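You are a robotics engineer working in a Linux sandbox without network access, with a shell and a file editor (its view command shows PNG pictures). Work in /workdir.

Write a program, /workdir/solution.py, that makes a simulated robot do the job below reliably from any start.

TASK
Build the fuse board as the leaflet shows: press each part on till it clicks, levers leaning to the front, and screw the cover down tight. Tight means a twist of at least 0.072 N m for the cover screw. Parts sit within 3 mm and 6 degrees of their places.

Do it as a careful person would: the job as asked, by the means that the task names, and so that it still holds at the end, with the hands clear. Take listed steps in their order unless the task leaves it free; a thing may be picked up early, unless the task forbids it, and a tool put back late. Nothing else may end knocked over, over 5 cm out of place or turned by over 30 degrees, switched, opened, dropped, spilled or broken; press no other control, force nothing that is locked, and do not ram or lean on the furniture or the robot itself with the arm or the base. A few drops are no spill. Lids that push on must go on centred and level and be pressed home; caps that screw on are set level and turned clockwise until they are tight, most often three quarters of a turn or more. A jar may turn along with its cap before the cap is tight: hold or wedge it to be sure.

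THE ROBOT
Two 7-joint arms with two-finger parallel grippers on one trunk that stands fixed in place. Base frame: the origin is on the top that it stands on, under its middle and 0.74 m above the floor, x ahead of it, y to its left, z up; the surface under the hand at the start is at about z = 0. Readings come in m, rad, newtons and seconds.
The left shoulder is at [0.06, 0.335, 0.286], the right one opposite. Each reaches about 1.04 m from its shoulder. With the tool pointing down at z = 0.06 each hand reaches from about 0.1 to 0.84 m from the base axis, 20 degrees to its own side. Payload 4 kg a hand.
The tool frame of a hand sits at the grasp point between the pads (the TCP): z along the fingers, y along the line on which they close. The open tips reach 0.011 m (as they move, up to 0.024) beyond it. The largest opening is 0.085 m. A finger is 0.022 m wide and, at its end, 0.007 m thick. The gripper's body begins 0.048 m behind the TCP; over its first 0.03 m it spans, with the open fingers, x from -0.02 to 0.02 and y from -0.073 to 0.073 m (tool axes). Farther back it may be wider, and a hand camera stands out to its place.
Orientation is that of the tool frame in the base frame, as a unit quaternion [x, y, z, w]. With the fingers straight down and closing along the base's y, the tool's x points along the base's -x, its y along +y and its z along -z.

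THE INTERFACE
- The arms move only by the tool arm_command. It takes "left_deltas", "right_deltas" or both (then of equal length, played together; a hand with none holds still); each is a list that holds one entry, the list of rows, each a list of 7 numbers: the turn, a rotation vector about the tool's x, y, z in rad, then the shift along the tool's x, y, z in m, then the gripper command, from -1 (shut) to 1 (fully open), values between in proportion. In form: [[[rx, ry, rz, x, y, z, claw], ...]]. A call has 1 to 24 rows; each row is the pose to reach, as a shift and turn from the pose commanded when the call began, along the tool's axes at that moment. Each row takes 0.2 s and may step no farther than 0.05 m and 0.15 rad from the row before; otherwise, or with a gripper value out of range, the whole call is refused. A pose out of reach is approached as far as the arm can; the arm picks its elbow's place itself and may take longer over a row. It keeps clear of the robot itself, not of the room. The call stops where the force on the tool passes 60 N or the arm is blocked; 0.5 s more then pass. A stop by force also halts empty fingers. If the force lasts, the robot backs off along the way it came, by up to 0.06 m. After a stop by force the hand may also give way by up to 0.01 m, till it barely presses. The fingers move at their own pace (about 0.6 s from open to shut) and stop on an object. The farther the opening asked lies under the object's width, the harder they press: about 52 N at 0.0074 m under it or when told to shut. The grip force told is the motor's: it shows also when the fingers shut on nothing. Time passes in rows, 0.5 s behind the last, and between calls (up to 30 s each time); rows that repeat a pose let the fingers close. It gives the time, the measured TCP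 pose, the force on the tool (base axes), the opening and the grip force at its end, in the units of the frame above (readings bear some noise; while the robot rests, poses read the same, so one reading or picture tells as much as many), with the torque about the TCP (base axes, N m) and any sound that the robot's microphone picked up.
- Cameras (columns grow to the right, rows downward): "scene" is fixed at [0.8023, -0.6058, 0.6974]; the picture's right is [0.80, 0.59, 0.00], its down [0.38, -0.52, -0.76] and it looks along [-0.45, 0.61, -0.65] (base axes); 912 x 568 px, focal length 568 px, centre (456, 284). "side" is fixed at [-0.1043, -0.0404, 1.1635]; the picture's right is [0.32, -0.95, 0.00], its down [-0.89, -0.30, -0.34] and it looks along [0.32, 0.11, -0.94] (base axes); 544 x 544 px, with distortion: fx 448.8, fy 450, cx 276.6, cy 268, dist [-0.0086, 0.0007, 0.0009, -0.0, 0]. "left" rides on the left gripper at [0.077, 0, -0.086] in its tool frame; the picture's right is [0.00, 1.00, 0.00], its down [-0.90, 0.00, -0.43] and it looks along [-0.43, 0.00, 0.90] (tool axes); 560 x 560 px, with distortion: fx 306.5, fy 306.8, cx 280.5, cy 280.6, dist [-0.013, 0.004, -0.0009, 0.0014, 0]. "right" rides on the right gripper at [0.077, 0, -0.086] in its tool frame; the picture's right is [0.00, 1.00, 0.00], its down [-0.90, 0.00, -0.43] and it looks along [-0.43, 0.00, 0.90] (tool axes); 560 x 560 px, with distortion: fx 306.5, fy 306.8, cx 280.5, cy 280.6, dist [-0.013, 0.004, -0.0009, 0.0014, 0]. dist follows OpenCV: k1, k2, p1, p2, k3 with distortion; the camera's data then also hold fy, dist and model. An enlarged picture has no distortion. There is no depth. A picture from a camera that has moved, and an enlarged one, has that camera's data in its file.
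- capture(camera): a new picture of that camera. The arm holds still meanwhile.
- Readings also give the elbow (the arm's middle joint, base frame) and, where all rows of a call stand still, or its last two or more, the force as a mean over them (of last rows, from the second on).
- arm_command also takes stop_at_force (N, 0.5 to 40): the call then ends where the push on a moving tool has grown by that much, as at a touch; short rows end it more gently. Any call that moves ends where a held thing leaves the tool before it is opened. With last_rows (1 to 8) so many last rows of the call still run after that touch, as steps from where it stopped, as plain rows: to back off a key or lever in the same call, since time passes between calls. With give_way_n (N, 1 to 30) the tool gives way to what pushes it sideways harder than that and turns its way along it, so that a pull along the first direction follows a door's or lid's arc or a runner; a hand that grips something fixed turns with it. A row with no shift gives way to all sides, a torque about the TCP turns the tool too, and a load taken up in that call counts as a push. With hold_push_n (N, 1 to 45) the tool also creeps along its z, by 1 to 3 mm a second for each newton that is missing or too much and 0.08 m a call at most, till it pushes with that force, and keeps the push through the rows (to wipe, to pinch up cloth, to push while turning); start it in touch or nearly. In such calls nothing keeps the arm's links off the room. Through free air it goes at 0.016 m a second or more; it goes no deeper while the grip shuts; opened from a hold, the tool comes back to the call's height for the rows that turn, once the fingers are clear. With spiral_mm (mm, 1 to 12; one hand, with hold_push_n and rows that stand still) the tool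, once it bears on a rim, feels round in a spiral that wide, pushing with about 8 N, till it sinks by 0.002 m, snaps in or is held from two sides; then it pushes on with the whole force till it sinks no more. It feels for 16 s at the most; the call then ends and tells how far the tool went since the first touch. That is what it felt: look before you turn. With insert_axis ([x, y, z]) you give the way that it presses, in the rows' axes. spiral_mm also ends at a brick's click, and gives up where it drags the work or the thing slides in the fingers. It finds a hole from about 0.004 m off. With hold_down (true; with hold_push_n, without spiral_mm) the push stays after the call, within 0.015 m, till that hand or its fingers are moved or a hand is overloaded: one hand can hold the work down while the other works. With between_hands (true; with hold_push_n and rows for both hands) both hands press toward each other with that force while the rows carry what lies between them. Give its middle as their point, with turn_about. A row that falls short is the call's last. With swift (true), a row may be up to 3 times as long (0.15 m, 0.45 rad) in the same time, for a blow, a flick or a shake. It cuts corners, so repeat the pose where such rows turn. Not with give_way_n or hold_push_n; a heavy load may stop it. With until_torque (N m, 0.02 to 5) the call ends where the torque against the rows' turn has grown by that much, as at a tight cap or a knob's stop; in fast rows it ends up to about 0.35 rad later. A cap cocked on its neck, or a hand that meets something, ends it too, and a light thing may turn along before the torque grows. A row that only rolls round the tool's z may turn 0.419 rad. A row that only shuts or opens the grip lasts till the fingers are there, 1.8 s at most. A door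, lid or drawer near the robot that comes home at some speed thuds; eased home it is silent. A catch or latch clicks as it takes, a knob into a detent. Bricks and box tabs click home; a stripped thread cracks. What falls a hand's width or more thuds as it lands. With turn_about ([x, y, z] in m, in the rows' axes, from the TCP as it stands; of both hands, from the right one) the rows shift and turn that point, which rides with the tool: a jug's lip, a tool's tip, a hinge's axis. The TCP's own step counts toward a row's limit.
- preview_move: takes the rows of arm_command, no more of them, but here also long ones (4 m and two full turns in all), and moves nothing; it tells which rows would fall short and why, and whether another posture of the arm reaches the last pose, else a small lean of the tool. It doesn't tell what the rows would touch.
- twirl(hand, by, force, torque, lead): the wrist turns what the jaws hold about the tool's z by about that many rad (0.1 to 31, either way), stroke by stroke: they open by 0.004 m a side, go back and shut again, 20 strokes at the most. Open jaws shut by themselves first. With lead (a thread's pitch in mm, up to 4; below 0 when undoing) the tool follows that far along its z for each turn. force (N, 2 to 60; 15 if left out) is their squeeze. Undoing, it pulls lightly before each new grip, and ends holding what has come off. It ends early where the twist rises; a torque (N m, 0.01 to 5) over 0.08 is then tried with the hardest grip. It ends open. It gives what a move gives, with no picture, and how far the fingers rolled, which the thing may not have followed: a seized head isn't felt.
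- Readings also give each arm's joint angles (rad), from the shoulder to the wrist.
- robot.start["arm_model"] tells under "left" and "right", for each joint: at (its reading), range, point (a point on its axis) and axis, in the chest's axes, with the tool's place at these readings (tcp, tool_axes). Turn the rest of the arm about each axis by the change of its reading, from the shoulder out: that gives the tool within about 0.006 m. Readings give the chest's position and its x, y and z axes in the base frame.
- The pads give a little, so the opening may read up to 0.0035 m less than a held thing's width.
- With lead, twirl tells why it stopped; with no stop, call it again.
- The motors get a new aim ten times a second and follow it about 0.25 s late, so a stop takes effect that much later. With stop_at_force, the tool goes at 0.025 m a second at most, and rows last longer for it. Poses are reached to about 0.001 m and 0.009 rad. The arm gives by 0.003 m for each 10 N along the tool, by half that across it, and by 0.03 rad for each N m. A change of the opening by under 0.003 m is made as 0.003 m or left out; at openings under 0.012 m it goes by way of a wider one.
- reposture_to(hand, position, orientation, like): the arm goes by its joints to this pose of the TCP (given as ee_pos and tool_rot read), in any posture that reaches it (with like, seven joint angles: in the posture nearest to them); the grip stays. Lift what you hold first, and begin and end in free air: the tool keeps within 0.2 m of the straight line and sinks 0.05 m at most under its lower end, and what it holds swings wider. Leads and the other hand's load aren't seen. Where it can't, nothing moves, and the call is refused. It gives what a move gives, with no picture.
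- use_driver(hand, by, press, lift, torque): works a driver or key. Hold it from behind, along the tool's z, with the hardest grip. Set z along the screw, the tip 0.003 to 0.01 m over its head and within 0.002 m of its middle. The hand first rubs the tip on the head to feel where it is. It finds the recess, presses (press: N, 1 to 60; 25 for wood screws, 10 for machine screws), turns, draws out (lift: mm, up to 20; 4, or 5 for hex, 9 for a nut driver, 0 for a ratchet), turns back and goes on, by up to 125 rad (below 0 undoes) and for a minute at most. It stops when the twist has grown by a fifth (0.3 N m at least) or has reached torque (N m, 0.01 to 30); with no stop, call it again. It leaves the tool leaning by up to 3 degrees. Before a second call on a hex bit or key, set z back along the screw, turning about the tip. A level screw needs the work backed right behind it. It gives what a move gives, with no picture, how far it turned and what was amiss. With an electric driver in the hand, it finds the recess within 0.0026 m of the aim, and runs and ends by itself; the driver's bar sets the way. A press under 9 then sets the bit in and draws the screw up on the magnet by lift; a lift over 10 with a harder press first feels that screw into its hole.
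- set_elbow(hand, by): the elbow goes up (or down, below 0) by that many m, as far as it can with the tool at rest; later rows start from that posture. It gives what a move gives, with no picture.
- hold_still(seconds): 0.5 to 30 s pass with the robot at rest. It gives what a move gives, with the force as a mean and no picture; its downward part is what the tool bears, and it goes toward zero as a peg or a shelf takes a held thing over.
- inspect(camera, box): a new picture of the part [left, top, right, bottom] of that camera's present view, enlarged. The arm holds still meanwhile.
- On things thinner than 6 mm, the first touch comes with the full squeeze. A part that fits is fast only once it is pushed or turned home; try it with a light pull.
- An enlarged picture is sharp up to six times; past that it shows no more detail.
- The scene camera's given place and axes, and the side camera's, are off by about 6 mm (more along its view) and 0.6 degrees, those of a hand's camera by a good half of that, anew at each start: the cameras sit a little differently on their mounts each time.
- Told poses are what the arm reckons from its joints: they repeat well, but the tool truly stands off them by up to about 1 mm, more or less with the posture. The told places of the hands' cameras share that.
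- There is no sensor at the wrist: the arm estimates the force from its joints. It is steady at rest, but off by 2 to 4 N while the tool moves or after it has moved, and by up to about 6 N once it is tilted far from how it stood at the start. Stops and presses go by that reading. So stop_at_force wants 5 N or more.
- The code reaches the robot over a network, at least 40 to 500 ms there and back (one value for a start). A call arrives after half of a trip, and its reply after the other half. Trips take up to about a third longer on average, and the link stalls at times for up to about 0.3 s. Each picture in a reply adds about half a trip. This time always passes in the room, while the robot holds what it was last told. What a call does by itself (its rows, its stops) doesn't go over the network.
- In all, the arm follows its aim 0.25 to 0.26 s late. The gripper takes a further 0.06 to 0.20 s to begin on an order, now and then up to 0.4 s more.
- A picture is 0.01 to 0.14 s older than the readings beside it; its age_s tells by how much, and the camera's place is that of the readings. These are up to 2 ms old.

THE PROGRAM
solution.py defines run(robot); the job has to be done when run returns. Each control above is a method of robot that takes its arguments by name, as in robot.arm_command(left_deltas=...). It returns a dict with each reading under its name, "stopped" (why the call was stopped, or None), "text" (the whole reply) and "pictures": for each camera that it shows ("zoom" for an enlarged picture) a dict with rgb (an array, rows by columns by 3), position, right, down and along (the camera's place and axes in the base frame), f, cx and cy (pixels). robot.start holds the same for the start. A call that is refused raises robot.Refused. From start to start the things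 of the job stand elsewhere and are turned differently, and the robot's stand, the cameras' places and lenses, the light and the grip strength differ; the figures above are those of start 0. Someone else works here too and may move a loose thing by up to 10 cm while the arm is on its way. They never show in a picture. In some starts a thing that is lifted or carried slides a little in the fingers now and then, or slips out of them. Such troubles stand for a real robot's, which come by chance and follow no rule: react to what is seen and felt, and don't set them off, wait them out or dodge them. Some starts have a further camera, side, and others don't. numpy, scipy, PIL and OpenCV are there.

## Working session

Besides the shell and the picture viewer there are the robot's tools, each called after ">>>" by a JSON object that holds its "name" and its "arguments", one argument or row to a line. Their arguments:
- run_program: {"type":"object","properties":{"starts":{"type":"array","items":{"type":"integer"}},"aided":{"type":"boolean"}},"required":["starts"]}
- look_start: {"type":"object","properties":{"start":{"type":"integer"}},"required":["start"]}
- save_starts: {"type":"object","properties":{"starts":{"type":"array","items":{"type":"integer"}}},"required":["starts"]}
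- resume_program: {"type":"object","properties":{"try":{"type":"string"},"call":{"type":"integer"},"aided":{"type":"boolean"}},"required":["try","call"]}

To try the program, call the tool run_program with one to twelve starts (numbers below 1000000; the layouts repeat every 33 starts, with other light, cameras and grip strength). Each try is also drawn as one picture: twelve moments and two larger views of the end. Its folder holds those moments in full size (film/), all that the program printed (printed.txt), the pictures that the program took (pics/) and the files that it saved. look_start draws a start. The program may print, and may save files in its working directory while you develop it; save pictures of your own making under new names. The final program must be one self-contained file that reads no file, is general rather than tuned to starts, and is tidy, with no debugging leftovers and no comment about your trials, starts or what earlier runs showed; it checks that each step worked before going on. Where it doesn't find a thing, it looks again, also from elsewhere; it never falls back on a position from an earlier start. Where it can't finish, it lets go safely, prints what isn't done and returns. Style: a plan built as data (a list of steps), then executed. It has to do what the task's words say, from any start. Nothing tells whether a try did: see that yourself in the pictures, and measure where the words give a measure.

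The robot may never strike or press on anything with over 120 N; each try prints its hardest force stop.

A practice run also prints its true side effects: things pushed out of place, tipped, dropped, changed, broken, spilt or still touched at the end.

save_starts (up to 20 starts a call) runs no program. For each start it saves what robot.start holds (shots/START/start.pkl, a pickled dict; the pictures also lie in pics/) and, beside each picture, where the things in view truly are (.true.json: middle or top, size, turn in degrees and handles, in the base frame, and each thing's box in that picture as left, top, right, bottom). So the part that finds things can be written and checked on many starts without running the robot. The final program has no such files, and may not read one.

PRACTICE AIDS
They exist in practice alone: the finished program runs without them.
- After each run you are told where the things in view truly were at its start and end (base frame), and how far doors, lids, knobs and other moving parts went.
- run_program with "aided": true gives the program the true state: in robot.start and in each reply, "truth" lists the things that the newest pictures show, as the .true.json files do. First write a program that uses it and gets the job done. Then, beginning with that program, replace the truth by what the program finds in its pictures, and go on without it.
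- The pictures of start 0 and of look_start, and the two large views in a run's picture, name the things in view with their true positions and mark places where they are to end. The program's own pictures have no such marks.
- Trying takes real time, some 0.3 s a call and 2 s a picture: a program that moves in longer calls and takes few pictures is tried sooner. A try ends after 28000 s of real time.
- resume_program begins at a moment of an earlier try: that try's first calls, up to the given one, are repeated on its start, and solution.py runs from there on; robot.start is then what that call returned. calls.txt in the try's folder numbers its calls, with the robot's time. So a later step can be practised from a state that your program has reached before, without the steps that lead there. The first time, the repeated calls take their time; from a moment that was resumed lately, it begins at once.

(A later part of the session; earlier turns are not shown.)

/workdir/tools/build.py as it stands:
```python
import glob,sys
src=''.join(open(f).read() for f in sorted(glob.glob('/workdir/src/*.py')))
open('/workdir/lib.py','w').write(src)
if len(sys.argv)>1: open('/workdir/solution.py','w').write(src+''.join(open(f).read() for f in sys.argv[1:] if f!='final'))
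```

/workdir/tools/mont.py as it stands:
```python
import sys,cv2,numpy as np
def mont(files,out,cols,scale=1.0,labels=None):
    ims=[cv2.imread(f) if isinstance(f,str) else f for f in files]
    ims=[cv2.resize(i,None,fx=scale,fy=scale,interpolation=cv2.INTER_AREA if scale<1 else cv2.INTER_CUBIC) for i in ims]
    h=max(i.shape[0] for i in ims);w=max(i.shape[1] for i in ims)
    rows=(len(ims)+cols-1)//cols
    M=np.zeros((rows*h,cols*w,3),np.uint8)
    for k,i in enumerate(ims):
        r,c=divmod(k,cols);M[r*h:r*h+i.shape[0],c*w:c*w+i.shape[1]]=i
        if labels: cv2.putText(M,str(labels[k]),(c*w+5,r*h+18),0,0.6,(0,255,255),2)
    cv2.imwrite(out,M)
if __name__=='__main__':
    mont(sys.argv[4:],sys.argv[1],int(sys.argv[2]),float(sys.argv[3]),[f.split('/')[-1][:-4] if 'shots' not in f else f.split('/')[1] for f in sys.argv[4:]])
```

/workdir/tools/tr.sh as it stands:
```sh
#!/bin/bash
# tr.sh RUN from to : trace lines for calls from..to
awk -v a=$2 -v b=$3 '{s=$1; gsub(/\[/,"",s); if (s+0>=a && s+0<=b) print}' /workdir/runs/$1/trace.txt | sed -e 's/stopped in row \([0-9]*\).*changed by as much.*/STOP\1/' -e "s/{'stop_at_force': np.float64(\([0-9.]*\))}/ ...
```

```bash
cd /workdir; cat src/g_planner.py
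```

```text
# ---------------------------------------------------------------- planning

HOVER = 0.06                        # how far above a grip the hand arrives and leaves
STANDOFF = 0.075                    # the same, along the tool, where two hands meet
SNUG, ROOMY = 1.0 * MM, 18 * MM
DETOUR = 2.5                        # what it costs to change the grip on the way
SLACK = 7                           # mm by which the fingers open to let go in a tight place
MEETING_ROOM = np.array([[0.28, -0.2, 0.16], [0.5, 0.2, 0.36]])


@dataclass
class Berth:
    """Where a thing is to go."""
    poses: list                     # any of these will do
    way: np.ndarray                 # the offsets from it by which the thing comes, from the top down
    lean: float                     # how far the tool may lean there
    let_go: bool = True

    def path(self, tool):
        return through([pose(offset) @ tool for offset in (*self.way, np.zeros(3))])


@dataclass
class Meeting:
    pose: np.ndarray                # of the thing, in the air
    grip: Grip                      # of the hand that takes it


def through(corners, step=0.012):
    return np.concatenate([corners[:1], *(line(A, B, step) for A, B in itertools.pairwise(corners))])


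def from_above(tool):
    """Whether the fingers point down enough, and shut level enough, to work on the bench."""
    return tool[2, 2] < -0.4 and abs(tool[2, 1]) < 0.4


def descent(tool):
    return through([raised(tool, HOVER), tool])


def advance(tool):
    return through([tool @ shift(z=-STANDOFF), tool])


def sweep(chain, knots):
    """The tool's poses, half a row apart, as the joints go evenly from knot to knot and pause at each."""
    poses, shares = [], np.linspace(0, 1, 60)
    for a, b in itertools.pairwise(knots):
        dense = chain.tool(a + shares[:, None] * (b - a))
        shifts = np.linalg.norm(np.diff(dense[:, :3, 3], axis=0), axis=1) / ROW_SHIFT
        turns = np.linalg.norm(np.diff(dense[:, :3, :3], axis=0), axis=(1, 2)) / math.sqrt(2) / ROW_TURN
        progress = np.cumsum([0, *np.maximum(shifts, turns) + 1e-9])
        even = np.interp(np.linspace(0, progress[-1], 2 * math.ceil(progress[-1]) + 1)[1:], progress, shares)
        poses += list(chain.tool(a + np.append(even, [1, 1])[:, None] * (b - a)))
    return np.array(poses)


def straight(corners):
    """The same along straight lines."""
    poses = []
    for A, B in itertools.pairwise(corners):
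        count = 2 * len(line(A, B, ROW_SHIFT, ROW_TURN))
        poses += [between(A, B, min(1, (i + 1) / count)) for i in range(count + 2)]
    return np.array(poses)


class Planner:
    """Knows what stands where, and finds grips, places and routes that touch nothing."""

    def __init__(self, arms, box, things, fixtures):
        self.arms, self.box, self.things, self.fixtures = arms, box, things, fixtures
        self.floor = 0.0            # the hands stay above it
        self.bench = None           # the sides of an area that is known to be bench
        self.random = np.random.default_rng(0)

    def other(self, arm):
        return self.arms[1 - self.arms.index(arm)]

    def bodies(self, *without):
        return self.fixtures + [(thing.bulk or thing.shape, thing.pose) for thing in self.things
                                if thing.pose is not None and thing not in without and not (thing.nest and thing.nest[0] in without)]

    def room(self, shape, poses, bodies, limit):
        return np.minimum(shape.clearance(poses, bodies, limit), shape.lowest(poses) - self.floor)

    @staticmethod
    def links_clear(arm, postures, bodies, room):
        """Whether the links keep clear of the bodies, and the hand and wrist of their own arm."""
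        foot, (upper, frames), fore, wrist = arm.links(postures)
        gaps = [shape.clearance(at, bodies, room) for shape, at in ((upper, frames), fore, wrist)] + [wrist[0].lowest(wrist[1])]
        for shape, at in (wrist, (gripper_shape(60), arm.chain.tool(postures))):
            gaps += [shape.clearance(at, [foot], room), shape.clearance(np.linalg.inv(frames) @ at, [(upper, np.eye(4))], room)]
        return np.min(gaps) >= room

    def stance(self, arm, path, bodies):
        """Postures in which the arm can go along a short path, or None."""
        postures, costs = (values[0] for values in arm.chain.postures(path[:1]))
        for k in np.argsort(costs)[:5]:
            if np.isfinite(costs[k]) and (along := arm.chain.follow(arm.chain.settle(postures[k], path[0]), path)) is not None:
                if self.links_clear(arm, along[[0, -1]], bodies, 20 * MM):
                    return along
        return None

    def reaches(self, arm, path, *without, busy=()):
        """Whether an arm can go along a short path, with the other one parked or where it is busy."""
        other = self.other(arm)
        return self.stance(arm, path, self.bodies(*without) + (busy or other.links(other.parked))) is not None

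    @staticmethod
    def ranked(arm, tools, costs):
        """The reachable ones of many tool poses as (cost, index), the easiest first."""
        costs = costs + arm.chain.postures(tools)[1].min(1) + 2.5 * (1 + tools[:, 2, 2]) if len(tools) else np.zeros(0)
        return [(costs[k], k) for k in np.argsort(costs) if np.isfinite(costs[k])]

    # ------------------------------------------------------------ taking and setting down

    def fits(self, arm, thing, at, grip):
        """What it costs for want of room to take or leave a thing at a pose; infinite where it can't be done."""
        tool, bodies = at @ grip.pose, self.bodies(thing)
        wide, shut, path = gripper_shape(grip.ready), gripper_shape(grip.width), descent(tool)
        if min(shut.lowest(tool), wide.lowest(tool), wide.clearance(path, [(thing.shape, at)], 2 * SNUG).min()) < SNUG:
            return math.inf
        room = min(wide.clearance(path, bodies, ROOMY).min(), shut.clearance(tool[None], bodies, ROOMY).min())
        return 0.6 * (1 - room / ROOMY) ** 2 if room > 2.5 * SNUG and self.reaches(arm, path, thing) else math.inf

    def holds(self, thing, at, choices):
        """Those of the (arm, grip, cost) that can take a thing at a pose, about the best first."""
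        queue = []
        for arm in self.arms:
            own = [(grip, cost) for who, grip, cost in choices if who is arm and from_above(at @ grip.pose)]
            tools = at @ np.array([grip.pose for grip, _ in own]).reshape(-1, 4, 4)
            queue += [(cost, id(arm), k, False, arm, own[k][0]) for cost, k in self.ranked(arm, tools, [cost for _, cost in own])]
        while queue:
            queue.sort()
            cost, *order, checked, arm, grip = queue.pop(0)
            if checked:
                yield arm, grip, cost
            elif np.isfinite(extra := self.fits(arm, thing, at, grip)):
                queue.append((cost + extra, *order, True, arm, grip))

    def docking(self, arm, thing, grip, berth):
        """The cost of bringing a thing in a grip to its berth, and the pose it then has; None where it can't be done."""
        targets = np.array([T for T in berth.poses if (T @ grip.pose)[2, 2] < -math.cos(berth.lean)]).reshape(-1, 4, 4)
        bodies = self.bodies(thing)
        for cost, k in self.ranked(arm, targets @ grip.pose, 0.0):
            tool = targets[k] @ grip.pose
            path = berth.path(tool)
            if self.room(gripper_shape(grip.width), path, bodies, SNUG).min() < SNUG:
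                continue
            if berth.let_go and self.room(gripper_shape(grip.width + SLACK), descent(tool), bodies, SNUG).min() < SNUG:
                continue
            if self.reaches(arm, path, thing):
                return cost + 5 * (1 + tool[2, 2]), targets[k]
        return None

    def finishers(self, thing, berth):
        """All (arm, grip, cost) with which a thing can go to its berth."""
        return [(arm, grip, grip.cost + found[0]) for arm in self.arms for grip in thing.grips
                if (found := self.docking(arm, thing, grip, berth))]

    def spots(self, thing, rest):
        """Free poses on the bench, as an array."""
        near = self.bodies(thing) + [arm.links(arm.q)[0] for arm in self.arms]
        places = grid(*(np.arange(low, high, 0.035) for low, high in BENCH.T), [0])
        places = places[(places[:, :2] @ self.bench[:, :2].T + self.bench[:, 2]).max(1) < 0]
        places = places[np.min([shape.distance(apply(inv(T), places + 0.01 * Z)) for shape, T in near], axis=0) > 0.04]
        poses = np.array([pose(place) @ spun @ rest for place in places for spun in ROUND[::2]]).reshape(-1, 4, 4)
        corners = grid(*zip(thing.shape.low, thing.shape.high)) @ poses[:, :2, :3].transpose(0, 2, 1) + poses[:, None, :2, 3]
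        return poses[(corners @ self.bench[:, :2].T + self.bench[:, 2]).max((1, 2)) < 0]

    def stopover(self, arm, thing, grip, takers, away_from=None):
        """A free pose on the bench at which an arm can leave a thing for one of the takers; or None."""
        poses, costs, bodies = [], [], self.bodies(thing)
        for rest in thing.rests:
            able = sorted((t for t in takers if from_above(rest @ t[1].pose)), key=lambda t: t[2] + 2.5 * (rest @ t[1].pose)[2, 2])
            if able and from_above(rest @ grip.pose):
                poses += list(spots := self.spots(thing, rest))
                costs += list(np.min([who.chain.postures(spots @ theirs.pose)[1].min(1) + cost for taker in self.arms
                                      for who, theirs, cost in [t for t in able if t[0] is taker][:2]], axis=0))
        poses = np.array(poses).reshape(-1, 4, 4)
        costs = np.add(costs, 1.5 * np.linalg.norm(poses[:, :2, 3] - thing.pose[:2, 3], axis=1))
        if away_from is not None:
            costs[np.linalg.norm(poses[:, :3, 3] - away_from, axis=1) < thing.shape.radius + 0.17] = math.inf
        free = (poses[k] for _, k in self.ranked(arm, poses @ grip.pose, costs) if thing.shape.clearance(poses[k:k + 1], bodies, 0.025)[0] >= 0.025)
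        return next((at for at in itertools.islice(free, 150)
                     if self.fits(arm, thing, at, grip) < 0.1 and next(self.holds(thing, at, takers), None)), None)

    def clearings(self, arm):
        """Poses of the tool, just above the bench, with room all round for what it holds; first the place that it came from."""
        thing, hand, bodies = arm.load, gripper_shape(FULL_OPENING), self.bodies(arm.load)
        tips = gripper_shape(arm.grip.width)
        places = self.spots(thing, UPRIGHT)
        if thing.seen:
            origin = apply(thing.seen.pose, thing.shape.middle) * (1, 1, 0)
            if np.linalg.norm(thing.middle[:2] - origin[:2]) < 0.03:
                yield raised(arm.pose, 3 * MM - tips.lowest(arm.pose))
            places = np.concatenate([places, pose(origin) @ np.array([turn(Z * yaw_of(thing.seen.pose)) @ spun for spun in ROUND[::6]])])
        tools = raised(places @ turn(X * math.pi), tips.high[2] + 3 * MM)
        ranks = self.ranked(arm, tools, 3 * np.linalg.norm(tools[:, :2, 3] - arm.pose[:2, 3], axis=1))
        for margin, (_, k) in itertools.product((0.04, 0.008), ranks):
            load = tools[k] @ inv(arm.grip.pose)
            load = raised(load, -thing.shape.lowest(load))
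            if min(2 * hand.clearance(tools[k:k + 1], bodies, margin)[0], thing.shape.clearance(load[None], bodies, margin)[0]) >= margin:
                if self.reaches(arm, descent(tools[k]), thing):
                    yield tools[k]

    def passers(self, thing, finishers):
        """All (arm, grip, cost) with which a thing can be set down for one of the finishers; failing those, handed to one."""
        rests = [rest for rest in thing.rests if any(from_above(rest @ grip.pose) for _, grip, _ in finishers)]
        return [(arm, grip, grip.cost) for arm in self.arms for grip in thing.grips if any(from_above(rest @ grip.pose) for rest in rests)] \
            or [(arm, grip, grip.cost) for arm in self.arms for grip in thing.grips
                if any(who is not arm and self.compatible(grip, theirs, 4 * SNUG) for who, theirs, _ in finishers)]

    @staticmethod
    def compatible(one, two, room):
        """Whether each of two hands can come to its grip on a thing, and leave it, while the other one holds."""
        return all(gripper_shape(moving.ready).clearance(advance(moving.pose), [(gripper_shape(still.width), still.pose)], room).min() >= room
                   for moving, still in ((one, two), (two, one)))

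    def meeting(self, giver, thing, grip, takers):
        """How the other arm can take a thing over in the air in one of the takers' grips; or None."""
        taker, hand = self.other(giver), gripper_shape(grip.ready)
        options = [(theirs, cost) for who, theirs, cost in sorted(takers, key=lambda t: t[2])
                   if who is taker and self.compatible(grip, theirs, 4 * SNUG)][:4]
        if not options:
            return None
        count, bodies = 1500, self.bodies(thing)
        poses = np.tile(np.eye(4), (count, 1, 1))
        poses[:, :3, :3], poses[:, :3, 3] = Rotation.random(count, self.random).as_matrix(), self.random.uniform(*MEETING_ROOM, (count, 3))
        poses = poses @ pose(-thing.shape.middle)
        poses = poses[(poses @ grip.pose)[:, 2, 2] < -0.1]
        costs = giver.chain.postures(poses @ grip.pose)[1].min(1) + 2.5 * (poses @ grip.pose)[:, 2, 2] + 3 * poses[:, 2, 3]
        costs += self.box.shape.beyond(apply(inv(self.box.pose), poses[:, :3, 3] * (1, 1, 0))) < 0.04
        ranks = sorted((cost, k, i) for i, (theirs, own) in enumerate(options)
                       for cost, k in self.ranked(taker, poses @ theirs.pose, costs + own))
        for _, k, i in ranks[:60]:
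            theirs = options[i][0]
            leaving, coming = advance(poses[k] @ grip.pose)[::-1], advance(poses[k] @ theirs.pose)
            if min(self.room(shape, at, bodies, 0.04).min() for shape, at in
                   ((hand, leaving), (gripper_shape(theirs.ready), coming), (thing.shape, poses[k:k + 1]))) < 0.04:
                continue
            if (along := self.stance(giver, leaving, bodies + [(gripper_shape(theirs.width), coming[-1])])) is not None:
                if self.stance(taker, coming, bodies + giver.links(along[0]) + [(hand, leaving[0])]) is not None:
                    return Meeting(poses[k], theirs)
        return None

    def first_holds(self, thing, finishers):
        """Arms and grips to take a thing with, the best first: those that can finish, or pass it on to one that can."""
        direct = list(itertools.islice(self.holds(thing, thing.pose, finishers), 4))
        every = self.holds(thing, thing.pose, [(arm, grip, grip.cost + DETOUR) for arm in self.arms for grip in thing.grips])
        hopeless = []
        for arm, grip, cost in itertools.islice(every, 10):
            while direct and direct[0][2] < cost + DETOUR / 2:
                yield direct.pop(0)[:2]
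            if self.meeting(arm, thing, grip, finishers) or self.stopover(arm, thing, grip, finishers) is not None:
                yield arm, grip
            else:
                hopeless.append((arm, grip))
        yield from [hold[:2] for hold in direct] + hopeless

    def blocker(self, thing):
        """A loose part that keeps the hands from a thing, or None."""
        everyway = [(arm, grip, grip.cost) for arm in self.arms for grip in thing.grips]
        near = [other for other in self.things if other.loose and other.part and other is not thing and other.pose is not None]
        for other in sorted(near, key=lambda other: np.linalg.norm(other.middle - thing.middle) - other.shape.radius)[:4]:
            without = Planner(self.arms, self.box, [kept for kept in self.things if kept is not other], self.fixtures)
            if next(without.holds(thing, thing.pose, everyway), None):
                return other
        return None

    # ------------------------------------------------------------ routes

    def route(self, arm, goal, then=()):
        """Rows that take the tool to goal in a posture from which it can go on along then; or None."""
        chain, hand = arm.chain, gripper_shape(round(max(arm.opening, arm.claw)))
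        moving = [(hand, np.eye(4))] + ([(arm.load.shape, inv(arm.grip.pose))] if arm.load else [])
        bodies = self.bodies(arm.load) + self.other(arm).bodies()
        postures, costs = (values[0] for values in chain.postures(goal[None]))
        order = [k for k in np.argsort(costs + 0.04 * ((postures - arm.q) ** 2).sum(1))[:3] if np.isfinite(costs[k])]
        ends = [chain.settle(postures[k], goal) for k in order]

        def above(T, level):
            """The pose, if any, straight above T at which all that moves is as high as level."""
            short = level - min(shape.lowest(T @ at) for shape, at in moving)
            return [raised(T, short)] if short > 0.01 else []

        def lifted(q, level, aside=(0, 0)):
            for T in above(chain.tool(q), level):
                along = chain.follow(q, line(chain.tool(q), shift(*aside) @ T, 0.04))
                yield q - 0.3 * np.eye(7)[1] * chain.signs if along is None else along[-1]

        def candidates():
            for level in (0.0, 0.13, 0.2, 0.3, 0.44):
                yield straight([arm.pose, *above(arm.pose, level), *above(goal, level), goal])
                for end in ends:
                    yield sweep(chain, [arm.q, *lifted(arm.q, level), *lifted(end, level), end])
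            for end in ends * 20:
                first, last = (lifted(q, self.random.uniform(0.1, 0.35), self.random.normal(0, 0.06, 2)) for q in (arm.q, end))
                detour = [(arm.q + end + arm.parked) / 3 + self.random.normal(0, 0.4, 7)][:self.random.integers(2)]
                yield sweep(chain, [arm.q, *first, *detour, *last, end])

        def crowding(path):
            """A cost for passing close to things; infinite where it is too close."""
            away = np.minimum(*(np.linalg.norm(path[:, :3, 3] - T[:3, 3], axis=1) + 0.05 * np.linalg.norm(path[:, :3, :3] - T[:3, :3], axis=(1, 2))
                                for T in (arm.pose, goal)))
            rooms = np.min([self.room(shape, path @ at, bodies, ROOMY) for shape, at in moving], axis=0)
            wanted = min(rooms[[0, -1]].min(), 4 * MM) - 2 * MM + 0.2 * away
            return math.inf if np.any(rooms < np.minimum(wanted / 2, 6 * MM)) else 3 * (np.minimum(wanted, ROOMY) - rooms).max().clip(0) / ROOMY

        best, least = None, math.inf
        for tried, path in enumerate(candidates()):
            if least < costs.min() + 0.5 + 0.05 * tried:
                break
            cost = 0.003 * len(path) + crowding(path)
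            if cost < least and (along := chain.follow(arm.q, np.array([*path, *then]))) is not None:
                if (cost := cost + chain.strain(along[len(path) - 1])) < least and self.links_clear(arm, along[1::2], bodies, 8 * MM):
                    best, least = path[1::2], cost
        return best
```

```bash
cd /workdir; cat src/c_shapes.py src/d_vision.py; cat tools/devrun.py tools/replay.py tmp/x8.py tmp/b2.py
```

```text
# ---------------------------------------------------------------- the shapes of the things, in mm

PITCH = 18
RAIL_Y = -10
SCREW_X = 123
HOLDER_X = 22
TRAY_X, TRAY_Y = 58, 66
SLOTS = {"dark": (-90, 1), "green": (-72, 1), "yellow": (-54, 1), "grey": (-36, 1), "blue": (-18, 1),
         "purple": (0, 1), "black": (27, 2), "orange": (54, 1), "red": (81, 2)}


def box_shape():
    """The open box: x to the right, y to the back, the origin on the bench between the two screw posts."""
    solids = [block("grey", both(140), both(95), (0, 5)), block("", both(105), both(17.4, RAIL_Y), (14, 15))]
    for k, tray in ((-1, "green"), (1, "blue")):
        x = k * TRAY_X
        solids += [block("", both(140), (k * 95, k * 92), (0, 46.3)), block("", (k * 140, k * 137), both(95), (0, 46.3)),
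                   hull("dark", block("", (k * 100, k * 107), both(17.4, RAIL_Y), (5, 29)),
                        block("", (k * 101.3, k * 107), both(17.4, RAIL_Y), (5, 31))),
                   block("dark", both(47.7, x), both(11.7, TRAY_Y), (0, 30.5)),
                   block("", both(7, k * SCREW_X), both(7), (0, 56)),
                   rod("brass", k * SCREW_X, 0, 7, (56, 74), 12), rod("", k * SCREW_X, 0, 3.3, (60, 74.05), 8)]
        for j in (-1, 1):
            solids += [block(tray, both(47.7, x), (TRAY_Y + j * 11.7, TRAY_Y + j * 9), (30.5, 36.3)),
                       block(tray, (x + j * 47.7, x + j * 45), both(11.7, TRAY_Y), (30.5, 36.3)),
                       hull("", block("", (k * 140, k * 128), (j * 95, j * 83), (0, 70.5)),
                            block("", (k * 137, k * 131), (j * 92, j * 86), (0, 74)))]
    solids += [block("dark", both(4.8, x), both(5.8, -62), (0, 51.5)) for x in (-67, 13)]
    solids += [block(colour, both(width * PITCH / 2 - 0.7, x), (33, 51), (0, 5.1)) for colour, (x, width) in SLOTS.items()]
    solids += [block("line", both(0.5, (i - 5.5) * PITCH), (-85, 33), (0, 5.05)) for i in range(12)]
    return Shape(solids)


def module_shape(colour):
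    """A module that stands on its feet, its lever leaning to -y."""
    width = SLOTS[colour][1]
    half, body = width * PITCH / 2 - 0.2, "dark" if colour == "dark" else "white"
    solids = [block(body, both(half), both(41), (6, 50)), block(body, both(half), both(22.5), (6, 72))]
    for k in (-1, 1):
        solids.append(hull(body, block("", both(half), (k * 17.8, k * 41), (3, 7)),
                           block("", both(half - 1.2), (k * 20.4, k * 39.9), (0, 3))))
    for x in (np.arange(width) - (width - 1) / 2) * PITCH:
        solids += [rod("hole", x, -31, 3.9, (40, 50.05), 8), rod("steel", x, 32, 3.1, (40, 50.3), 8)]
    if colour == "orange":
        solids.append(block(colour, both(half - 1.1), (-20.7, 10.9), (70, 74.3)))
    elif colour != "dark":
        solids += [block(colour, both(half - 0.9), (-21.6, 11 if colour != "black" else 1), (70, 72.2)),
                   prism(colour, both(half - 2), [(-12, 72), (1, 72), (-17, 82), (-12, 82)])]
    return Shape(solids)


def bar_shape(colour):
    return Shape([hull(colour, block("", both(44), both(8), (1.2, 16)), block("", both(42.8), both(6.8), (0, 1))),
                  block("brass", both(41), both(4.6), (5, 24)), *(rod("steel", x, 0, 3.1, (20, 24.7), 8) for x in range(-35, 36, 10))])


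def busbar_shape():
    solids = [block("cream", both(54), (-14.7, -5), (0, 19))]
    for x in (np.arange(6) - 2.5) * PITCH:
        solids += [block("copper", both(3.5, x), (-6, 14.5), (7.5, 9)), rod("copper", x, 11, 2.3, (0, 8), 6)]
    return Shape(solids)


def cover_shape():
    solids = [block("", both(99.4), (-74, -40), (35, 37.1)),
              ("yellow", np.array([(x, y, z) for x, y in ((-17.7, 42), (17.7, 42), (0, 73)) for z in (35, 37.1)]) * MM)]
    for k in (-1, 1):
        solids += [block("white", both(144.5), (k * 99.5, RAIL_Y + k * 26), (34, 37)),
                   block("white", (k * 144.5, k * 102.5), both(99.5), (34, 37)),
                   block("white", (k * 144.5, k * 141.5), both(99.5), (0, 37)),
                   block("white", both(144.5), (k * 99.5, k * 96.5), (0, 37)),
                   block("", both(103.6), (RAIL_Y + k * 24.9, RAIL_Y + k * 27.8), (37, 50)),
                   block("", (k * 103.6, k * 101.3), both(27.8, RAIL_Y), (37, 50)),
                   rod("hole", k * SCREW_X, 0, 3.4, (35, 37.05), 12)]
    return Shape(solids)


def screw_shape():
    return Shape([rod("steel", 0, 0, 2.45, (0, 15), 12), rod("steel", 0, 0, (4.4, 4.4, 3.5), (14.7, 17.7, 20), 16)])


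def disc_shape(radius):
    return Shape([rod("", 0, 0, radius, (-0.1, 0), 16)])


def holder_shape(screws=()):
    """The wooden block in which the screws wait, with their heads as marks."""
    return Shape([block("timber", both(40), both(18), (0, 15)), *(rod("steel", x, 0, 4.5, (23, 26), 8) for x in screws)])


def driver_shape():
    """The screwdriver, from its tip up along z."""
    return Shape([rod("", 0, 0, (1, 2.6, 2.6), (0, 6, 103), 8), rod("green", 0, 0, (8.5, 12.9, 12.9), (102, 105.5, 127), 12),
                  rod("dark", 0, 0, (12.9, 16.4, 16.5), (127, 146, 188), 12), rod("green", 0, 0, (16.5, 14.6, 7), (188, 200, 204), 12)])


def leaflet_shape():
    """The leaning card with its lower edge on the x axis."""
    return Shape([prism("paper", both(210), [(0, 0), (1, 0), (153, 265), (154, 265)])])


def leaflet_bulk():
    """The card together with the stand behind it."""
    return Shape([prism("", both(212), [(-2, 0), (195, 0), (151, 267), (195, 267)])])


# ---------------------------------------------------------------- pictures, and fitting shapes to them

EDGE_SLOPE = 0.04
SIZE_SPREAD = 0.4 * MM              # by how much a thing may be larger or smaller than its shape
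MOUNT_SPREAD = np.array([2.5 * MM, 2.5 * MM, 4 * MM, 0.005, 0.005, 0.005])
ARM_SPREAD = np.array([0.4 * MM, 0.4 * MM, 0.4 * MM, 0.003, 0.003, 0.002])


def in_sight(eye, points, bodies):
    """Which points none of the bodies hides from eye."""
    seen = np.ones(len(points), bool)
    for shape, T in bodies:
        if seen.any():
            local = apply(inv(T), np.vstack([eye, points[seen]]))
            seen[seen] = (1 - shape.cast(local[0], local[1:])[0]) * np.linalg.norm(local[1:] - local[0], axis=1) < 1.5 * MM
    return seen


class View:
    """A picture from a hand's camera. The camera's mount is shared, so that a better one corrects old views too."""

    def __init__(self, picture, told, mount, robot=()):
        self.picture, self.told, self.mount, self.robot = picture, told, mount, robot
        self.focal = np.array([picture["f"], picture.get("fy", picture["f"])])
        self.centre = np.array([picture["cx"], picture["cy"]]) - 0.5
        self.size = np.array(picture["rgb"].shape[1::-1])

    @cached_property
    def shade(self):
        return np.log(cv2.GaussianBlur(self.picture["rgb"].astype(np.float32), (0, 0), 0.7) + 12)

    @property
    def pose(self):
        return nudge(self.told, self.mount)

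    @cached_property
    def tints(self):
        return tints(self)

    def project(self, points):
        local = apply(inv(self.pose), points)
        flat = np.clip(local[..., :2] / np.maximum(local[..., 2:], 1e-3), -1.6, 1.6)
        k1, k2, p1, p2, _ = self.picture.get("dist", np.zeros(5))
        square = (flat ** 2).sum(-1, keepdims=True)
        flat = flat * (1 + k1 * square + k2 * square ** 2 + 2 * (flat @ (p2, p1))[..., None]) + square * (p2, p1)
        return self.centre + self.focal * flat

    def grain(self, point):
        """The width of a pixel at a point."""
        return np.linalg.norm(point - self.told[:3, 3]) / self.focal[0]

    def shows(self, points, bodies=()):
        """Which points are in the picture and hidden neither by the robot nor by the given bodies."""
        uv = self.project(points)
        seen = ((uv > 3) & (uv < self.size - 4)).all(-1)
        seen[seen] = in_sight(self.pose[:3, 3], points[seen], (*self.robot, *bodies))
        return seen

    @staticmethod
    def read(image, uv):
        uv = uv.astype(np.float32)
        return cv2.remap(image, uv[..., 0], uv[..., 1], cv2.INTER_LINEAR, borderMode=cv2.BORDER_REPLICATE)

    def edges(self, shape, T, reach, bodies):
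        """For points on the shape's outline: how a motion moves them across it, and the edges that lie within reach."""
        grain = self.grain(apply(T, shape.middle))
        points, along, weight = shape.outline(apply(inv(T), self.pose[:3, 3]), max(5 * grain, shape.radius / 40))
        points, along = apply(T, points), along @ T[:3, :3].T
        seen = self.shows(points, bodies)
        if seen.sum() < 8:
            return None
        points, along = points[seen], along[seen]
        uv = self.project(points)
        motion = (self.project(points[:, None] + 1e-4 * np.eye(3)) - uv[:, None]) / 1e-4
        tangent = unit(np.einsum("ij,ijk->ik", along, motion))
        normal = tangent[:, ::-1] * (-1, 1)
        ticks = np.arange(-(far := math.ceil(max(reach / grain, 1.5) + 1)), far + 0.1, 0.5)
        across = uv[:, None] + ticks[:, None] * normal[:, None]
        profile = sum(self.read(self.shade, across + k * tangent[:, None]) for k in (-1.5, 0, 1.5)) / 3
        slope = np.linalg.norm(profile[:, 2:] - profile[:, :-2], axis=2)
        before, here, after = slope[:, :-2], slope[:, 1:-1], slope[:, 2:]
        peak = (here > before) & (here >= after)
        places = ticks[2:-2] + np.where(peak, 0.25 * (before - after) / np.minimum(before - 2 * here + after, -1e-9), 0)
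        strengths = peak * here ** 2 / (here ** 2 + EDGE_SLOPE ** 2)
        return points, np.einsum("ijk,ik->ij", motion, normal), places, strengths, weight[seen], np.full(len(uv), grain)


@dataclass
class Fit:
    pose: np.ndarray
    support: float = 0.0            # the share of the outline that has an edge under it
    doubt: np.ndarray = None        # the covariance of the shift and turn in the frame of the fit


def fit(shape, guess, views, frame, spread, reaches, bodies=()):
    """Moves a shape till its outline lies on the edges in the views. spread: how far it may shift and turn in frame."""
    move, result = np.zeros(6), Fit(guess, 0.0, np.diag(np.square(spread)))
    for reach in reaches:
        found = [e for view in views if (e := view.edges(shape, result.pose, reach, bodies))]
        if not found:
            return Fit(result.pose, 0.0, result.doubt)
        width = max(e[2].shape[1] for e in found)
        points, across, weight, grain = (np.concatenate([e[i] for e in found]) for i in (0, 1, 4, 5))
        places, strengths = (np.vstack([np.pad(e[i], ((0, 0), (0, width - e[i].shape[1]))) for e in found]) for i in (2, 3))
        swell = (across * (points - apply(result.pose, shape.middle))).sum(1) * SIZE_SPREAD / shape.radius
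        moved = nudge(frame, move * spread)
        across = across @ moved[:3, :3]
        J = np.column_stack([np.hstack([across, np.cross(apply(inv(moved), points), across)]) * spread, swell])
        step = np.zeros(7)
        for share in (0.6, 0.5, 0.4, 0.3, 0.25, 0.2, 0.15, 0.1, 0.1):
            blur = np.maximum(share * reach / grain, 0.7)
            misses = places - (J @ step)[:, None]
            pulls = strengths * np.exp(-0.5 * (misses / blur[:, None]) ** 2)
            scale = 0.25 * weight / (pulls.sum(1) + 0.15) / blur ** 2
            stiffness = J.T @ (J * (scale * pulls.sum(1))[:, None]) + np.eye(7)
            step += np.linalg.solve(stiffness, J.T @ (scale * (pulls * misses).sum(1)) - np.append(move, 0) - step)
        move += step[:6]
        tolerance = np.maximum(0.8, 0.3 * MM / grain)[:, None]
        result = Fit(nudge(frame, move * spread) @ inv(frame) @ guess,
                     np.average((strengths * np.exp(-0.5 * (misses / tolerance) ** 2)).max(1), weights=weight),
                     np.linalg.inv(stiffness)[:6, :6] * np.outer(spread, spread))
    return result


def best_fit(shape, guess, views, frame, spread, starts, bodies):
    """The best of several fits, each of which starts a step (shift and turn in frame) away from the guess."""
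    fits = [fit(shape, nudge(frame, step) @ inv(frame) @ guess, views, nudge(frame, step), spread, (3 * MM, 1.5 * MM, MM), bodies) for step in starts]
    return max(fits, key=lambda seen: seen.support - np.dot(gap(guess @ pose(shape.middle), seen.pose @ pose(shape.middle)), (4, 0.1)))


def steps(x=(0,), y=(0,), z=(0,), pitch=(0,)):
    """All combinations of shifts in mm and of turns about y in degrees."""
    return grid(x, y, z, [0], pitch, [0]) * np.repeat([MM, DEG], 3)


def calibrate(box, sightings, mounts):
    """The place of the box and the cameras' mounts that agree best with all its sightings; mounts are changed in place."""
    def place(x):
        return box @ shift(x[0], x[1]) @ turn(Z * x[2])

    def misses(x):
        guessed = dict(zip(mounts, x[3:].reshape(-1, 6)))
        rows = [(x[3:].reshape(-1, 6) / MOUNT_SPREAD).ravel()]
        for side, told, seen, doubt in sightings:
            error = inv(place(x)) @ nudge(told, guessed[side]) @ seen
            rows.append(np.linalg.solve(np.linalg.cholesky(doubt + np.diag(ARM_SPREAD ** 2)), [*error[:3, 3], *rotvec(error)]))
        return np.concatenate(rows)

    x = least_squares(misses, np.concatenate([np.zeros(3), *mounts.values()]), loss="soft_l1", f_scale=2, x_scale=1e-3).x
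    for mount, better in zip(mounts.values(), x[3:].reshape(-1, 6)):
        mount[:] = better
    return place(x)


# ================================================================ development harness
import pickle as _pk, time as _tm, os as _os, sys as _sys, traceback as _tb, builtins as _bi, resource as _rs
_CFG = eval(open('/workdir/tmp/cfg.txt').read())
_LOG = open('trace.txt', 'w'); _ST = dict(calls=0, t=0.0, pic=None, truth={}, fitter=None); _VIEWS = []
np.set_printoptions(precision=1, suppress=True, linewidth=200)
def _t(*a): _bi.print(f"[{_ST['calls']} {_ST['t']:.0f}s]", *a, file=_LOG, flush=True)
def print(*a):
    _t('##', *a)
    if _CFG.get('echo'): _bi.print(*a)
class _Spy:
    def __init__(s, r): s.r, s.Refused, s.start = r, r.Refused, r.start
    def __getattr__(s, n):
        def f(**k):
            _ST['calls'] += 1
            o = getattr(s.r, n)(**k); _ST['t'] = o.get('time_s', _ST['t'])
            for t in o.get('truth') or []: _ST['truth'][t['name']] = t
            side = k.get('hand') or k.get('camera') or ('left' if 'left_deltas' in k else 'right')
            if side not in ('left', 'right'): return o
            rows = k.get(side + '_deltas', [[]])[0]
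            extra = [l for l in o['text'].split('\n') if not l.startswith(('left_', 'right_', 'chest', 'time_s', 'left j', 'right j'))]
            if n not in ('capture', 'inspect'):
                _t(' ', side[0], n.replace('arm_command', 'mv'), len(rows), {a: b for a, b in k.items() if a not in ('left_deltas', 'right_deltas', 'hand', 'position', 'orientation', 'like')} or '',
                   np.array(o[side + '_ee_pos']) * 1000, 'F', np.array(o[side + '_ft_force']), 'op %.1f' % (o[side + '_opening'] * 1000), 'g', o[side + '_gripper_force'],
                   *(['q', np.array(o[side + '_joint angles'])] if len(rows) > 6 and not k.get('stop_at_force') or not rows else []), *extra)
            return o
        return f
def _wrap(cls, name, after):
    old = getattr(cls, name)
    def new(self, *a, **k):
        t = _tm.process_time(); r = old(self, *a, **k); after(self, r, _tm.process_time() - t, *a, **k); return r
    setattr(cls, name, new)
def _state(f):
    return dict(things={t.name: (t.pose, t.loose, t.seen and (t.seen.grade, next(i for i, x in enumerate(t.templates) if x is t.seen.template), t.seen.shown), t.nest is not None, t.home) for t in f.planner.things},
                arms=[(a.mount.copy(), a.load and a.load.name, a.grip and vars(a.grip), a.claw, a.pose, a.q, a.opening) for a in f.arms], bench=f.planner.bench,
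                fix=[(s.vertices, T) for s, T in f.planner.fixtures[2:]], calls=_ST['calls'], extra={k: v for k, v in vars(f).items() if isinstance(v, (dict, set)) and k != 'things'})
def _restore(f, S):
    for t in f.planner.things:
        t.pose, t.loose, s, nest, t.home = S['things'][t.name]; t.nest = t.nest if nest else None
        t.seen = s and Sighting(s[0], t.pose, t.templates[s[1]], s[2])
    for a, (m, load, grip, claw, *_) in zip(f.arms, S['arms']):
        a.mount[:] = m; a.claw = claw; a.load = load and f.things[load]; a.grip = grip and Grip(**grip)
    f.planner.bench = S['bench']; f.planner.fixtures += [(Shape([('', v)]), T) for v, T in S['fix']]; _ST['calls'] = S['calls']; vars(f).update(S.get('extra', {}))
def _looked(self, v, dt, arm, *a, **k):
    _t('  look', arm.side, len(_VIEWS)); _VIEWS.append(0)
    pic = dict(v.picture, rgb=cv2.imencode('.png', v.picture['rgb'])[1])
    _pk.dump(dict(pic=pic, side=arm.side, state=_state(_ST['fitter']), truth=dict(_ST['truth'])), open('views/%03d.pkl' % (len(_VIEWS) - 1), 'wb'))
def _found(self, r, dt, things, *a, **k): _t('  find %.1fs' % dt, *[f"{t.name}:{t.seen.grade:.2f}@{t.middle * 1000}" if t in r else t.name + ':NONE' for t in things])
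def _sensed(self, r, dt, arm, *a, **k):
    near = min(arm.load.grips, key=lambda g: np.dot(gap(g.pose, arm.grip.pose), (1, .03))); D = inv(near.pose @ shift(z=.02)) @ arm.grip.pose @ shift(z=.02)
    _t('  in hand %.1fs' % dt, arm.load.name, 'support %.2f' % r, D[:3, 3] * 1000, rotvec(D) / DEG)
_wrap(Scout, 'look', _looked); _wrap(Scout, 'find', _found); _wrap(Scout, 'sense_load', _sensed)
_wrap(Scout, 'anchor', lambda s, r, dt, v, t: _ST.setdefault('anch', []).append('None' if r is None else str((apply(r, t.middle) - t.middle) @ t.pose[:3, :3] * 1000)))
_oldinit = Landing.__init__
def _init(self, *a, **k): _ST['L'] = self; _oldinit(self, *a, **k); _t('  helper', self.helper and (self.helper.side, (self.helper.pose[:3, 2] @ self.target[:3, :3]).round(1)))
Landing.__init__ = _init
def _gauged(s, r, dt, thing, views, anchor, holder=None):
    T = _ST['L'].target if 'L' in _ST else thing.pose; B = s.box.pose[:3, :3]; tr = _ST['truth'].get(_TN.get(thing.name, thing.name))
    _t('  gauge' if holder else '## seat', '%.2f' % r.support, (r.pose - T)[:3, 3] @ B * 1000, rotvec(r.pose @ inv(T)) @ B / DEG, 'anch', *_ST.pop('anch', []),
       *(['true', (tr['centre'] - apply(T, thing.shape.middle)) @ B * 1000] if tr else []))
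_TN = {'green bar': 'green terminal bar', 'blue bar': 'blue terminal bar', 'isolator': 'main isolator', 'blank': 'blank module', 'cover': 'fuse board cover', 'screwdriver': 'green screwdriver'}
_wrap(Scout, 'gauge', _gauged)
_wrap(Scout, 'calibrate', lambda s, r, dt, *a: _t('  cal', s.box.pose[:2, 3] * 1000, *[a.mount * 1000 for a in s.planner.arms]))
_wrap(Planner, 'route', lambda s, r, dt, *a: (r is None or dt > 1.5) and _t('  route %.1fs' % dt, 'NONE' if r is None else len(r)))
_wrap(Hands, 'approach', lambda s, r, dt, *a: _t('  approach %.1fs' % dt, r and (r[0].side, r[1].width, round(r[1].cost, 2), round(math.degrees(math.acos(min(1, -r[0].pose[2, 2])))))))
_carry = carry_out
def run(robot):
    _os.makedirs('views', exist_ok=True); t0 = _tm.time(); spy = _Spy(robot); first = 0; start = int(_os.getcwd().split('start')[-1])
    if 'resume' in _CFG:
        d, first = _CFG['resume']; spy.start = {**_pk.load(open(f'/workdir/runs/{d}/start.pkl', 'rb')), **{k: v for k, v in robot.start.items() if k != 'pictures'}}
    _pk.dump(_pk.load(open(f'/workdir/runs/{d}/start.pkl', 'rb')) if first else dict(robot.start), open('start.pkl', 'wb'))
    f = _ST['fitter'] = Fitter(spy, make_things()); plan = make_plan(); snags = 0
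    if first:
        o = _pk.load(open('start.pkl', 'rb'))
        for a in f.arms: a.camera = Arm(type('R', (), dict(start=o)), a.side).camera
        _restore(f, _pk.load(open(f'/workdir/runs/{d}/state{first}.pkl', 'rb')))
    try:
        if 'exp' in _CFG: return experiment(f, robot)
        for i, (label, action, arguments) in enumerate(plan):
            if i < first: continue
            _pk.dump(_state(f), open(f'state{i}.pkl', 'wb'))
            if i not in _CFG.get('steps', range(99)): continue
            if i >= _CFG.get('until', 99): break
            print('STEP', i, label); _carry(f, action, arguments)
        _t('## END')
    except Stuck as e:
        _t('## STUCK', e); _bi.print('STUCK', e)
        if hasattr(f, 'give_up'): f.give_up()
    except Exception: _t('## CRASH', _tb.format_exc()); _bi.print('CRASH')
    _t('## cpu %.0f wall %.0f mem %d' % (_tm.process_time(), _tm.time() - t0, _rs.getrusage(0).ru_maxrss // 1024))
from dev import *
TN={'green bar':'green terminal bar','blue bar':'blue terminal bar','isolator':'main isolator','blank':'blank module','cover':'fuse board cover','screwdriver':'green screwdriver'}
_F={}
def restore(f,S):
    for t in f.planner.things:
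        t.pose,t.loose,s,*m=S['things'].get(t.name,(None,t.loose,None))
        if m: t.nest=(f.things['screw holder'],shift(-.022 if 'left' in t.name else .022,0,.006)) if m[0] else None
        t.seen=s and Sighting(s[0],t.pose,t.templates[s[1]],s[2])
    for a,(m,load,grip,claw,P,q,op) in zip(f.arms,S['arms']):
        a.mount[:]=m;a.claw=claw;a.load=load and f.things[load];a.grip=grip and Grip(**grip);a.pose=P;a.q=q;a.opening=op
    f.planner.bench=S['bench'];f.planner.fixtures[2:]=[(Shape([('',v)]),T) for v,T in S['fix']]
def fitter(run):
    if run not in _F:
        st=pickle.load(open(f'/workdir/runs/{run}/start.pkl','rb'))
        _F[run]=Fitter(type('R',(),dict(start=st)),make_things())
    return _F[run]
def state(run,k):
    f=fitter(run);restore(f,pickle.load(open(f'/workdir/runs/{run}/state{k}.pkl','rb')));return f
def at(run,n):
    f=fitter(run);D=pickle.load(open(f'/workdir/runs/{run}/views/{n:03d}.pkl','rb'));restore(f,D['state'])
    arm=f.arms[D['side']=='right'];pic=dict(D['pic'],rgb=cv2.imdecode(D['pic']['rgb'],1))
    robot=[b for a in f.arms for b in a.bodies()]+[(s,np.eye(4)) for s in mast_shapes()]
    return f,arm,View(pic,arm.pose@arm.camera,arm.mount,robot),D['truth']
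def nviews(run): return len(glob.glob(f'/workdir/runs/{run}/views/*.pkl'))
def tru(T,name): 
    t=T.get(TN.get(name,name));return t and np.array(t['centre'])
def runs(p): return sorted((d.split('/')[-1] for d in glob.glob(f'/workdir/runs/{p}*')),key=lambda d:(d.split('_')[0],int(d.split('start')[1])))

def experiment(f, robot):
    screw, driver = f.things['left screw'], f.things["screwdriver"]
    L = Landing(f.hands, driver, f.over_head(screw, driver, [(0, 0, 40), (0, 0, 6)]), f.things["cover"], span=0.05)
    arm=L.arm
    _pk.dump(_state(f), open('state17.pkl','wb')); _t('## state17')
    for h in (0.04,0.012):
        arm.go(raised(L.target@arm.grip.pose,h))
        for a in (arm,L.helper):
            f.scout.look(a); f.scout.look(a,(driver.pose+L.target)[:3,3]/2,0.04)
import sys; sys.path.insert(0,'/workdir/tools')
from replay import *
ims=[]
run=sys.argv[1]
f,arm,v,T=at(run,int(sys.argv[2]));G=inv(arm.grip.pose)
for n in sys.argv[2:]:
    f,arm,v,T=at(run,int(n)); w=[a for a in f.arms if a.load][0]
    t=w.load; P=w.pose@G; c=f.things['cover']
    if w is not arm or 1: e=f.scout.anchor(v,c)
    v.picture['rgb']=(255*(v.picture['rgb']/255.)**0.7).astype(np.uint8)
    ims.append(draw(v,[(t.shape,P),(c.shape,c.pose)],v.grain(t.middle)/0.08e-3,(apply(P,(0,0,.004)),250),[w.bodies()[0]]))
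ims+=[ims[0]*0]*(-len(ims)%3)
cv2.imwrite('tmp/o.png',np.vstack([np.hstack(ims[i:i+3]) for i in range(0,len(ims),3)]))
```

```bash
cd /workdir; cat tmp/b1.py; cat tools/dev.py; W=190 tools/tr.sh 036_start0 0 200 | tail -45
```

```text
import sys; sys.path.insert(0,'/workdir/tools')
from replay import *
ims=[]
run=sys.argv[1]
for n in sys.argv[2:]:
    f,arm,v,T=at(run,int(n))
    ld=[a.load for a in f.arms if a.load]
    ims.append(draw(v,[(t.shape,t.pose) for t in ld],1,None,[(f.things['cover'].shape,f.things['cover'].pose)])[:560,:560])
ims=[cv2.resize(i,(560,560)) for i in ims]
ims+=[ims[0]*0]*(-len(ims)%3)
cv2.imwrite('tmp/o.png',np.vstack([np.hstack(ims[i:i+3]) for i in range(0,len(ims),3)]))
import sys,os,pickle,json,glob,time
sys.path[:0]=['/workdir','/workdir/tools']
os.environ['OMP_NUM_THREADS']=os.environ['OPENBLAS_NUM_THREADS']='1'
os.system('python /workdir/tools/build.py')
from lib import *
from mont import mont
np.set_printoptions(precision=2,suppress=True,linewidth=180)
RUNS={int(d.split('start')[1]):d for d in glob.glob('/workdir/runs/01[78]_start*')}
def load(s):
    L=pickle.load(open(RUNS[s]+'/log.pkl','rb'));return L[0]['start'],{l['tag']:l for l in L[1:]}
def truth(s):
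    th={}
    ts=[t for f in glob.glob(f'/workdir/shots/{s}/pics/*.true.json') for t in json.load(open(f))['things']]
    if s in RUNS: ts+=[t for l in load(s)[1].values() for t in l['truth']]
    for t in ts:
        n=t['name']
        if n=='leaflet' and t['centre'][0]>0.8: continue
        if n=='cover screw': th.setdefault(n,{})[tuple(t['centre'])]=t
        else: th[n]=t
    return th
def draw(v,bodies,scale=1,crop=None,bodies2=()):
    im=cv2.resize(v.picture['rgb'][:,:,::-1].copy(),None,fx=scale,fy=scale,interpolation=cv2.INTER_CUBIC)
    for bs,col in ((bodies,(255,0,255)),(bodies2,(255,255,0))):
      for S,T in bs:
        P=S.outline(apply(inv(T),v.pose[:3,3]),max(0.0005,v.grain(apply(T,S.middle))*3/scale))[0]
        if not len(P): continue
        for u,w in (v.project(apply(T,P))+0.5)*scale-0.5:
            if abs(u)<5000 and abs(w)<5000: cv2.circle(im,(int(u*16),int(w*16)),8,col,-1,cv2.LINE_AA,4)
    if crop is not None:
        P,h=crop;u,w=((v.project(np.asarray(P))+0.5)*scale).astype(int);im=cv2.copyMakeBorder(im,h,h,h,h,0)
        u=int(np.clip(u,0,560*scale));w=int(np.clip(w,0,560*scale));im=im[w:w+2*h,u:u+2*h].copy()
    return im
def xyz(T): return np.r_[T[:3,3]*1000,yaw_of(T)/DEG]
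def truebox(s):
    c=np.mean(list(truth(s)['cover screw']),0);return shift(c[0],c[1])@turn(Z*(-90*DEG if s not in(16,22) else math.pi))@shift(.235,.09)
FING=Shape([block('',both(16),(k*42,k*75),(-90,12)) for k in(-1,1)]+[block('',both(37),both(37),(-100,-48))])
def views(s,tags=None):
    box,M=pickle.load(open('/workdir/tmp/CAL.pkl','rb'))[s];st,L=load(s)
    return box,{t:View(l['pic'],M[l['side']].copy(),[(FING,pose(l['p'],l['R']))]) for t,l in L.items() if tags is None or t in tags}
NAMES={'blank module':'dark','green breaker':'green','yellow breaker':'yellow','grey breaker':'grey','blue breaker':'blue','purple breaker':'purple','earth leakage trip':'black','surge module':'orange','main isolator':'red'}
[125 280s] l mv 10 [521.2 317.3 410.6] F [-0.7 -0.7 0.4] op 16.5 g 0.0 q [0.4 0.1 0.4 1.5 0. 1.2 0.3]
[126 282s] l mv 6 [622.8 448.2 536.1] F [-0.9 -0.4 -0.5] op 16.5 g 0.0
[127 285s] r mv 11 [545.5 -86.2 290.5] F [0.1 -0.3 0.2] op 36.7 g 0.1 q [0.4 0.4 -0. 1.5 -0.1 1. 0.4]
[128 288s] r mv 10 [481.8 210.4 90.8] F [-0.3 -1.6 0.6] op 36.7 g 0.0 q [0.8 1.2 -0.2 0.5 -0. 1.5 0.7]
[128 288s] approach 0.4s ('right', 26, 0.4, 11)
[129 288s] look right 0
[129 288s] find 0.2s screwdriver:0.68@[477.9 198.9 11.5]
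[130 291s] r mv 1 [481.2 212.5 90.7] F [-2.1 -1.4 -2.2] op 36.7 g 0.1
[131 295s] r mv 16 saf9 [481.2 211.2 30.7] F [-0.2 -3.6 0.3] op 36.7 g 0.0
[132 296s] r mv 2 [481.2 211.2 30.6] F [-0.3 -2.9 0.8] op 26.0 g 52.1
[133 298s] r mv 5 [481.3 211. 91.6] F [-1.4 -0.9 -4.3] op 26.0 g 51.8
[134 298s] look right 1
[134 298s] in hand 0.2s screwdriver support 0.69 [-0.2 0.4 0.6] [-0.1 0.2 -0.4]
[135 302s] r mv 12 [442.9 -167.1 291.1] F [-0.1 3. -1.3] op 26.0 g 51.5 q [-0.8 0.5 -0.8 1.9 -0.7 1.1 1.9]
[136 305s] l mv 11 [494.4 65.6 424.7] F [1.1 1.4 -0.7] op 55.2 g 0.0 q [0.4 0.1 0.1 1.5 -0.6 1.1 1.2]
[137 307s] l mv 5 [449. -73. 382.6] F [-0.4 0.7 1.2] op 55.2 g 0.1
[138 308s] r mv 1 [443.2 -166.9 291. ] F [-0.2 3. -1.1] op 26.0 g 51.5
[139 308s] look right 2
[139 308s] in hand 0.2s screwdriver support 0.71 [-0.2 0.3 0.5] [-0.1 0.3 -0.3]
[140 308s] look left 3
[141 310s] l mv 1 [448.9 -71.3 383.8] F [-1. -1.4 -0.1] op 55.2 g 0.1
[142 315s] l mv 20 saf9 [444.1 -118.1 321.5] F [0.5 0.8 1.4] op 55.2 g 0.0
[143 317s] l mv 2 [443.6 -118.3 322.8] F [-1. 0.2 0.6] op 33.2 g 51.8
[144 318s] r mv 2 [443.3 -166.9 290.9] F [0.8 2.8 -0.5] op 37.2 g 0.0
[145 320s] r mv 5 [445.2 -226.3 337. ] F [0.9 3.8 -3. ] op 37.2 g 0.0
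[146 323s] r mv 11 [585.4 -401.4 493. ] F [-1.6 1.2 0.9] op 37.2 g 0.1 q [-0.7 0.1 -0.5 1.3 -0.3 1.1 0.5]
[147 325s] r mv 4 [622.6 -447.5 535.3] F [-1.6 -1.3 -0.8] op 37.2 g 0.0
[148 328s] l mv 12 [314.6 308.6 296. ] F [0.3 -1.6 1.1] op 33.2 g 51.3 q [0.4 -0.1 0.3 2. 0. 1.3 0.4]
[149 328s] look left 4
[149 328s] in hand 0.2s screwdriver support 0.68 [-3.5 0.5 6.1] [-0.6 1. -0.1]
[150 333s] r mv 11 [645.2 -124.1 369.6] F [2. 1.1 -1.1] op 85.1 g 0.1 q [-0.2 0.4 -0.7 1.5 0.3 0.7 0.8]
[151 337s] r mv 11 [392.4 141.5 247.8] F [0.6 0.7 -0.8] op 85.1 g 0.1 q [0.2 0.5 -0.8 2. 0.7 0.1 1.3]
[152 338s] r mv 3 [322.9 163.1 234.3] F [1.4 4.1 0.4] op 85.1 g 0.0
[152 338s] helper ('right', array([-0.2, 0.7, -0.7]))
[152 338s] ## state17
[153 339s] l mv 1 [312.5 309.2 289. ] F [-0.3 -0.3 1.8] op 33.2 g 51.8
[154 339s] look left 5
[155 339s] look left 6
[156 339s] look right 7
[157 339s] look right 8
[158 342s] l mv 2 [312.5 309.4 260.9] F [-0.2 0.7 0.3] op 33.2 g 51.5
[159 342s] look left 9
[160 342s] look left 10
[161 342s] look right 11
[162 342s] look right 12
```

```bash
cd /workdir; python tmp/b1.py 036_start0 3 4 9 10 11 12 && echo ok
```

```text
ok
```

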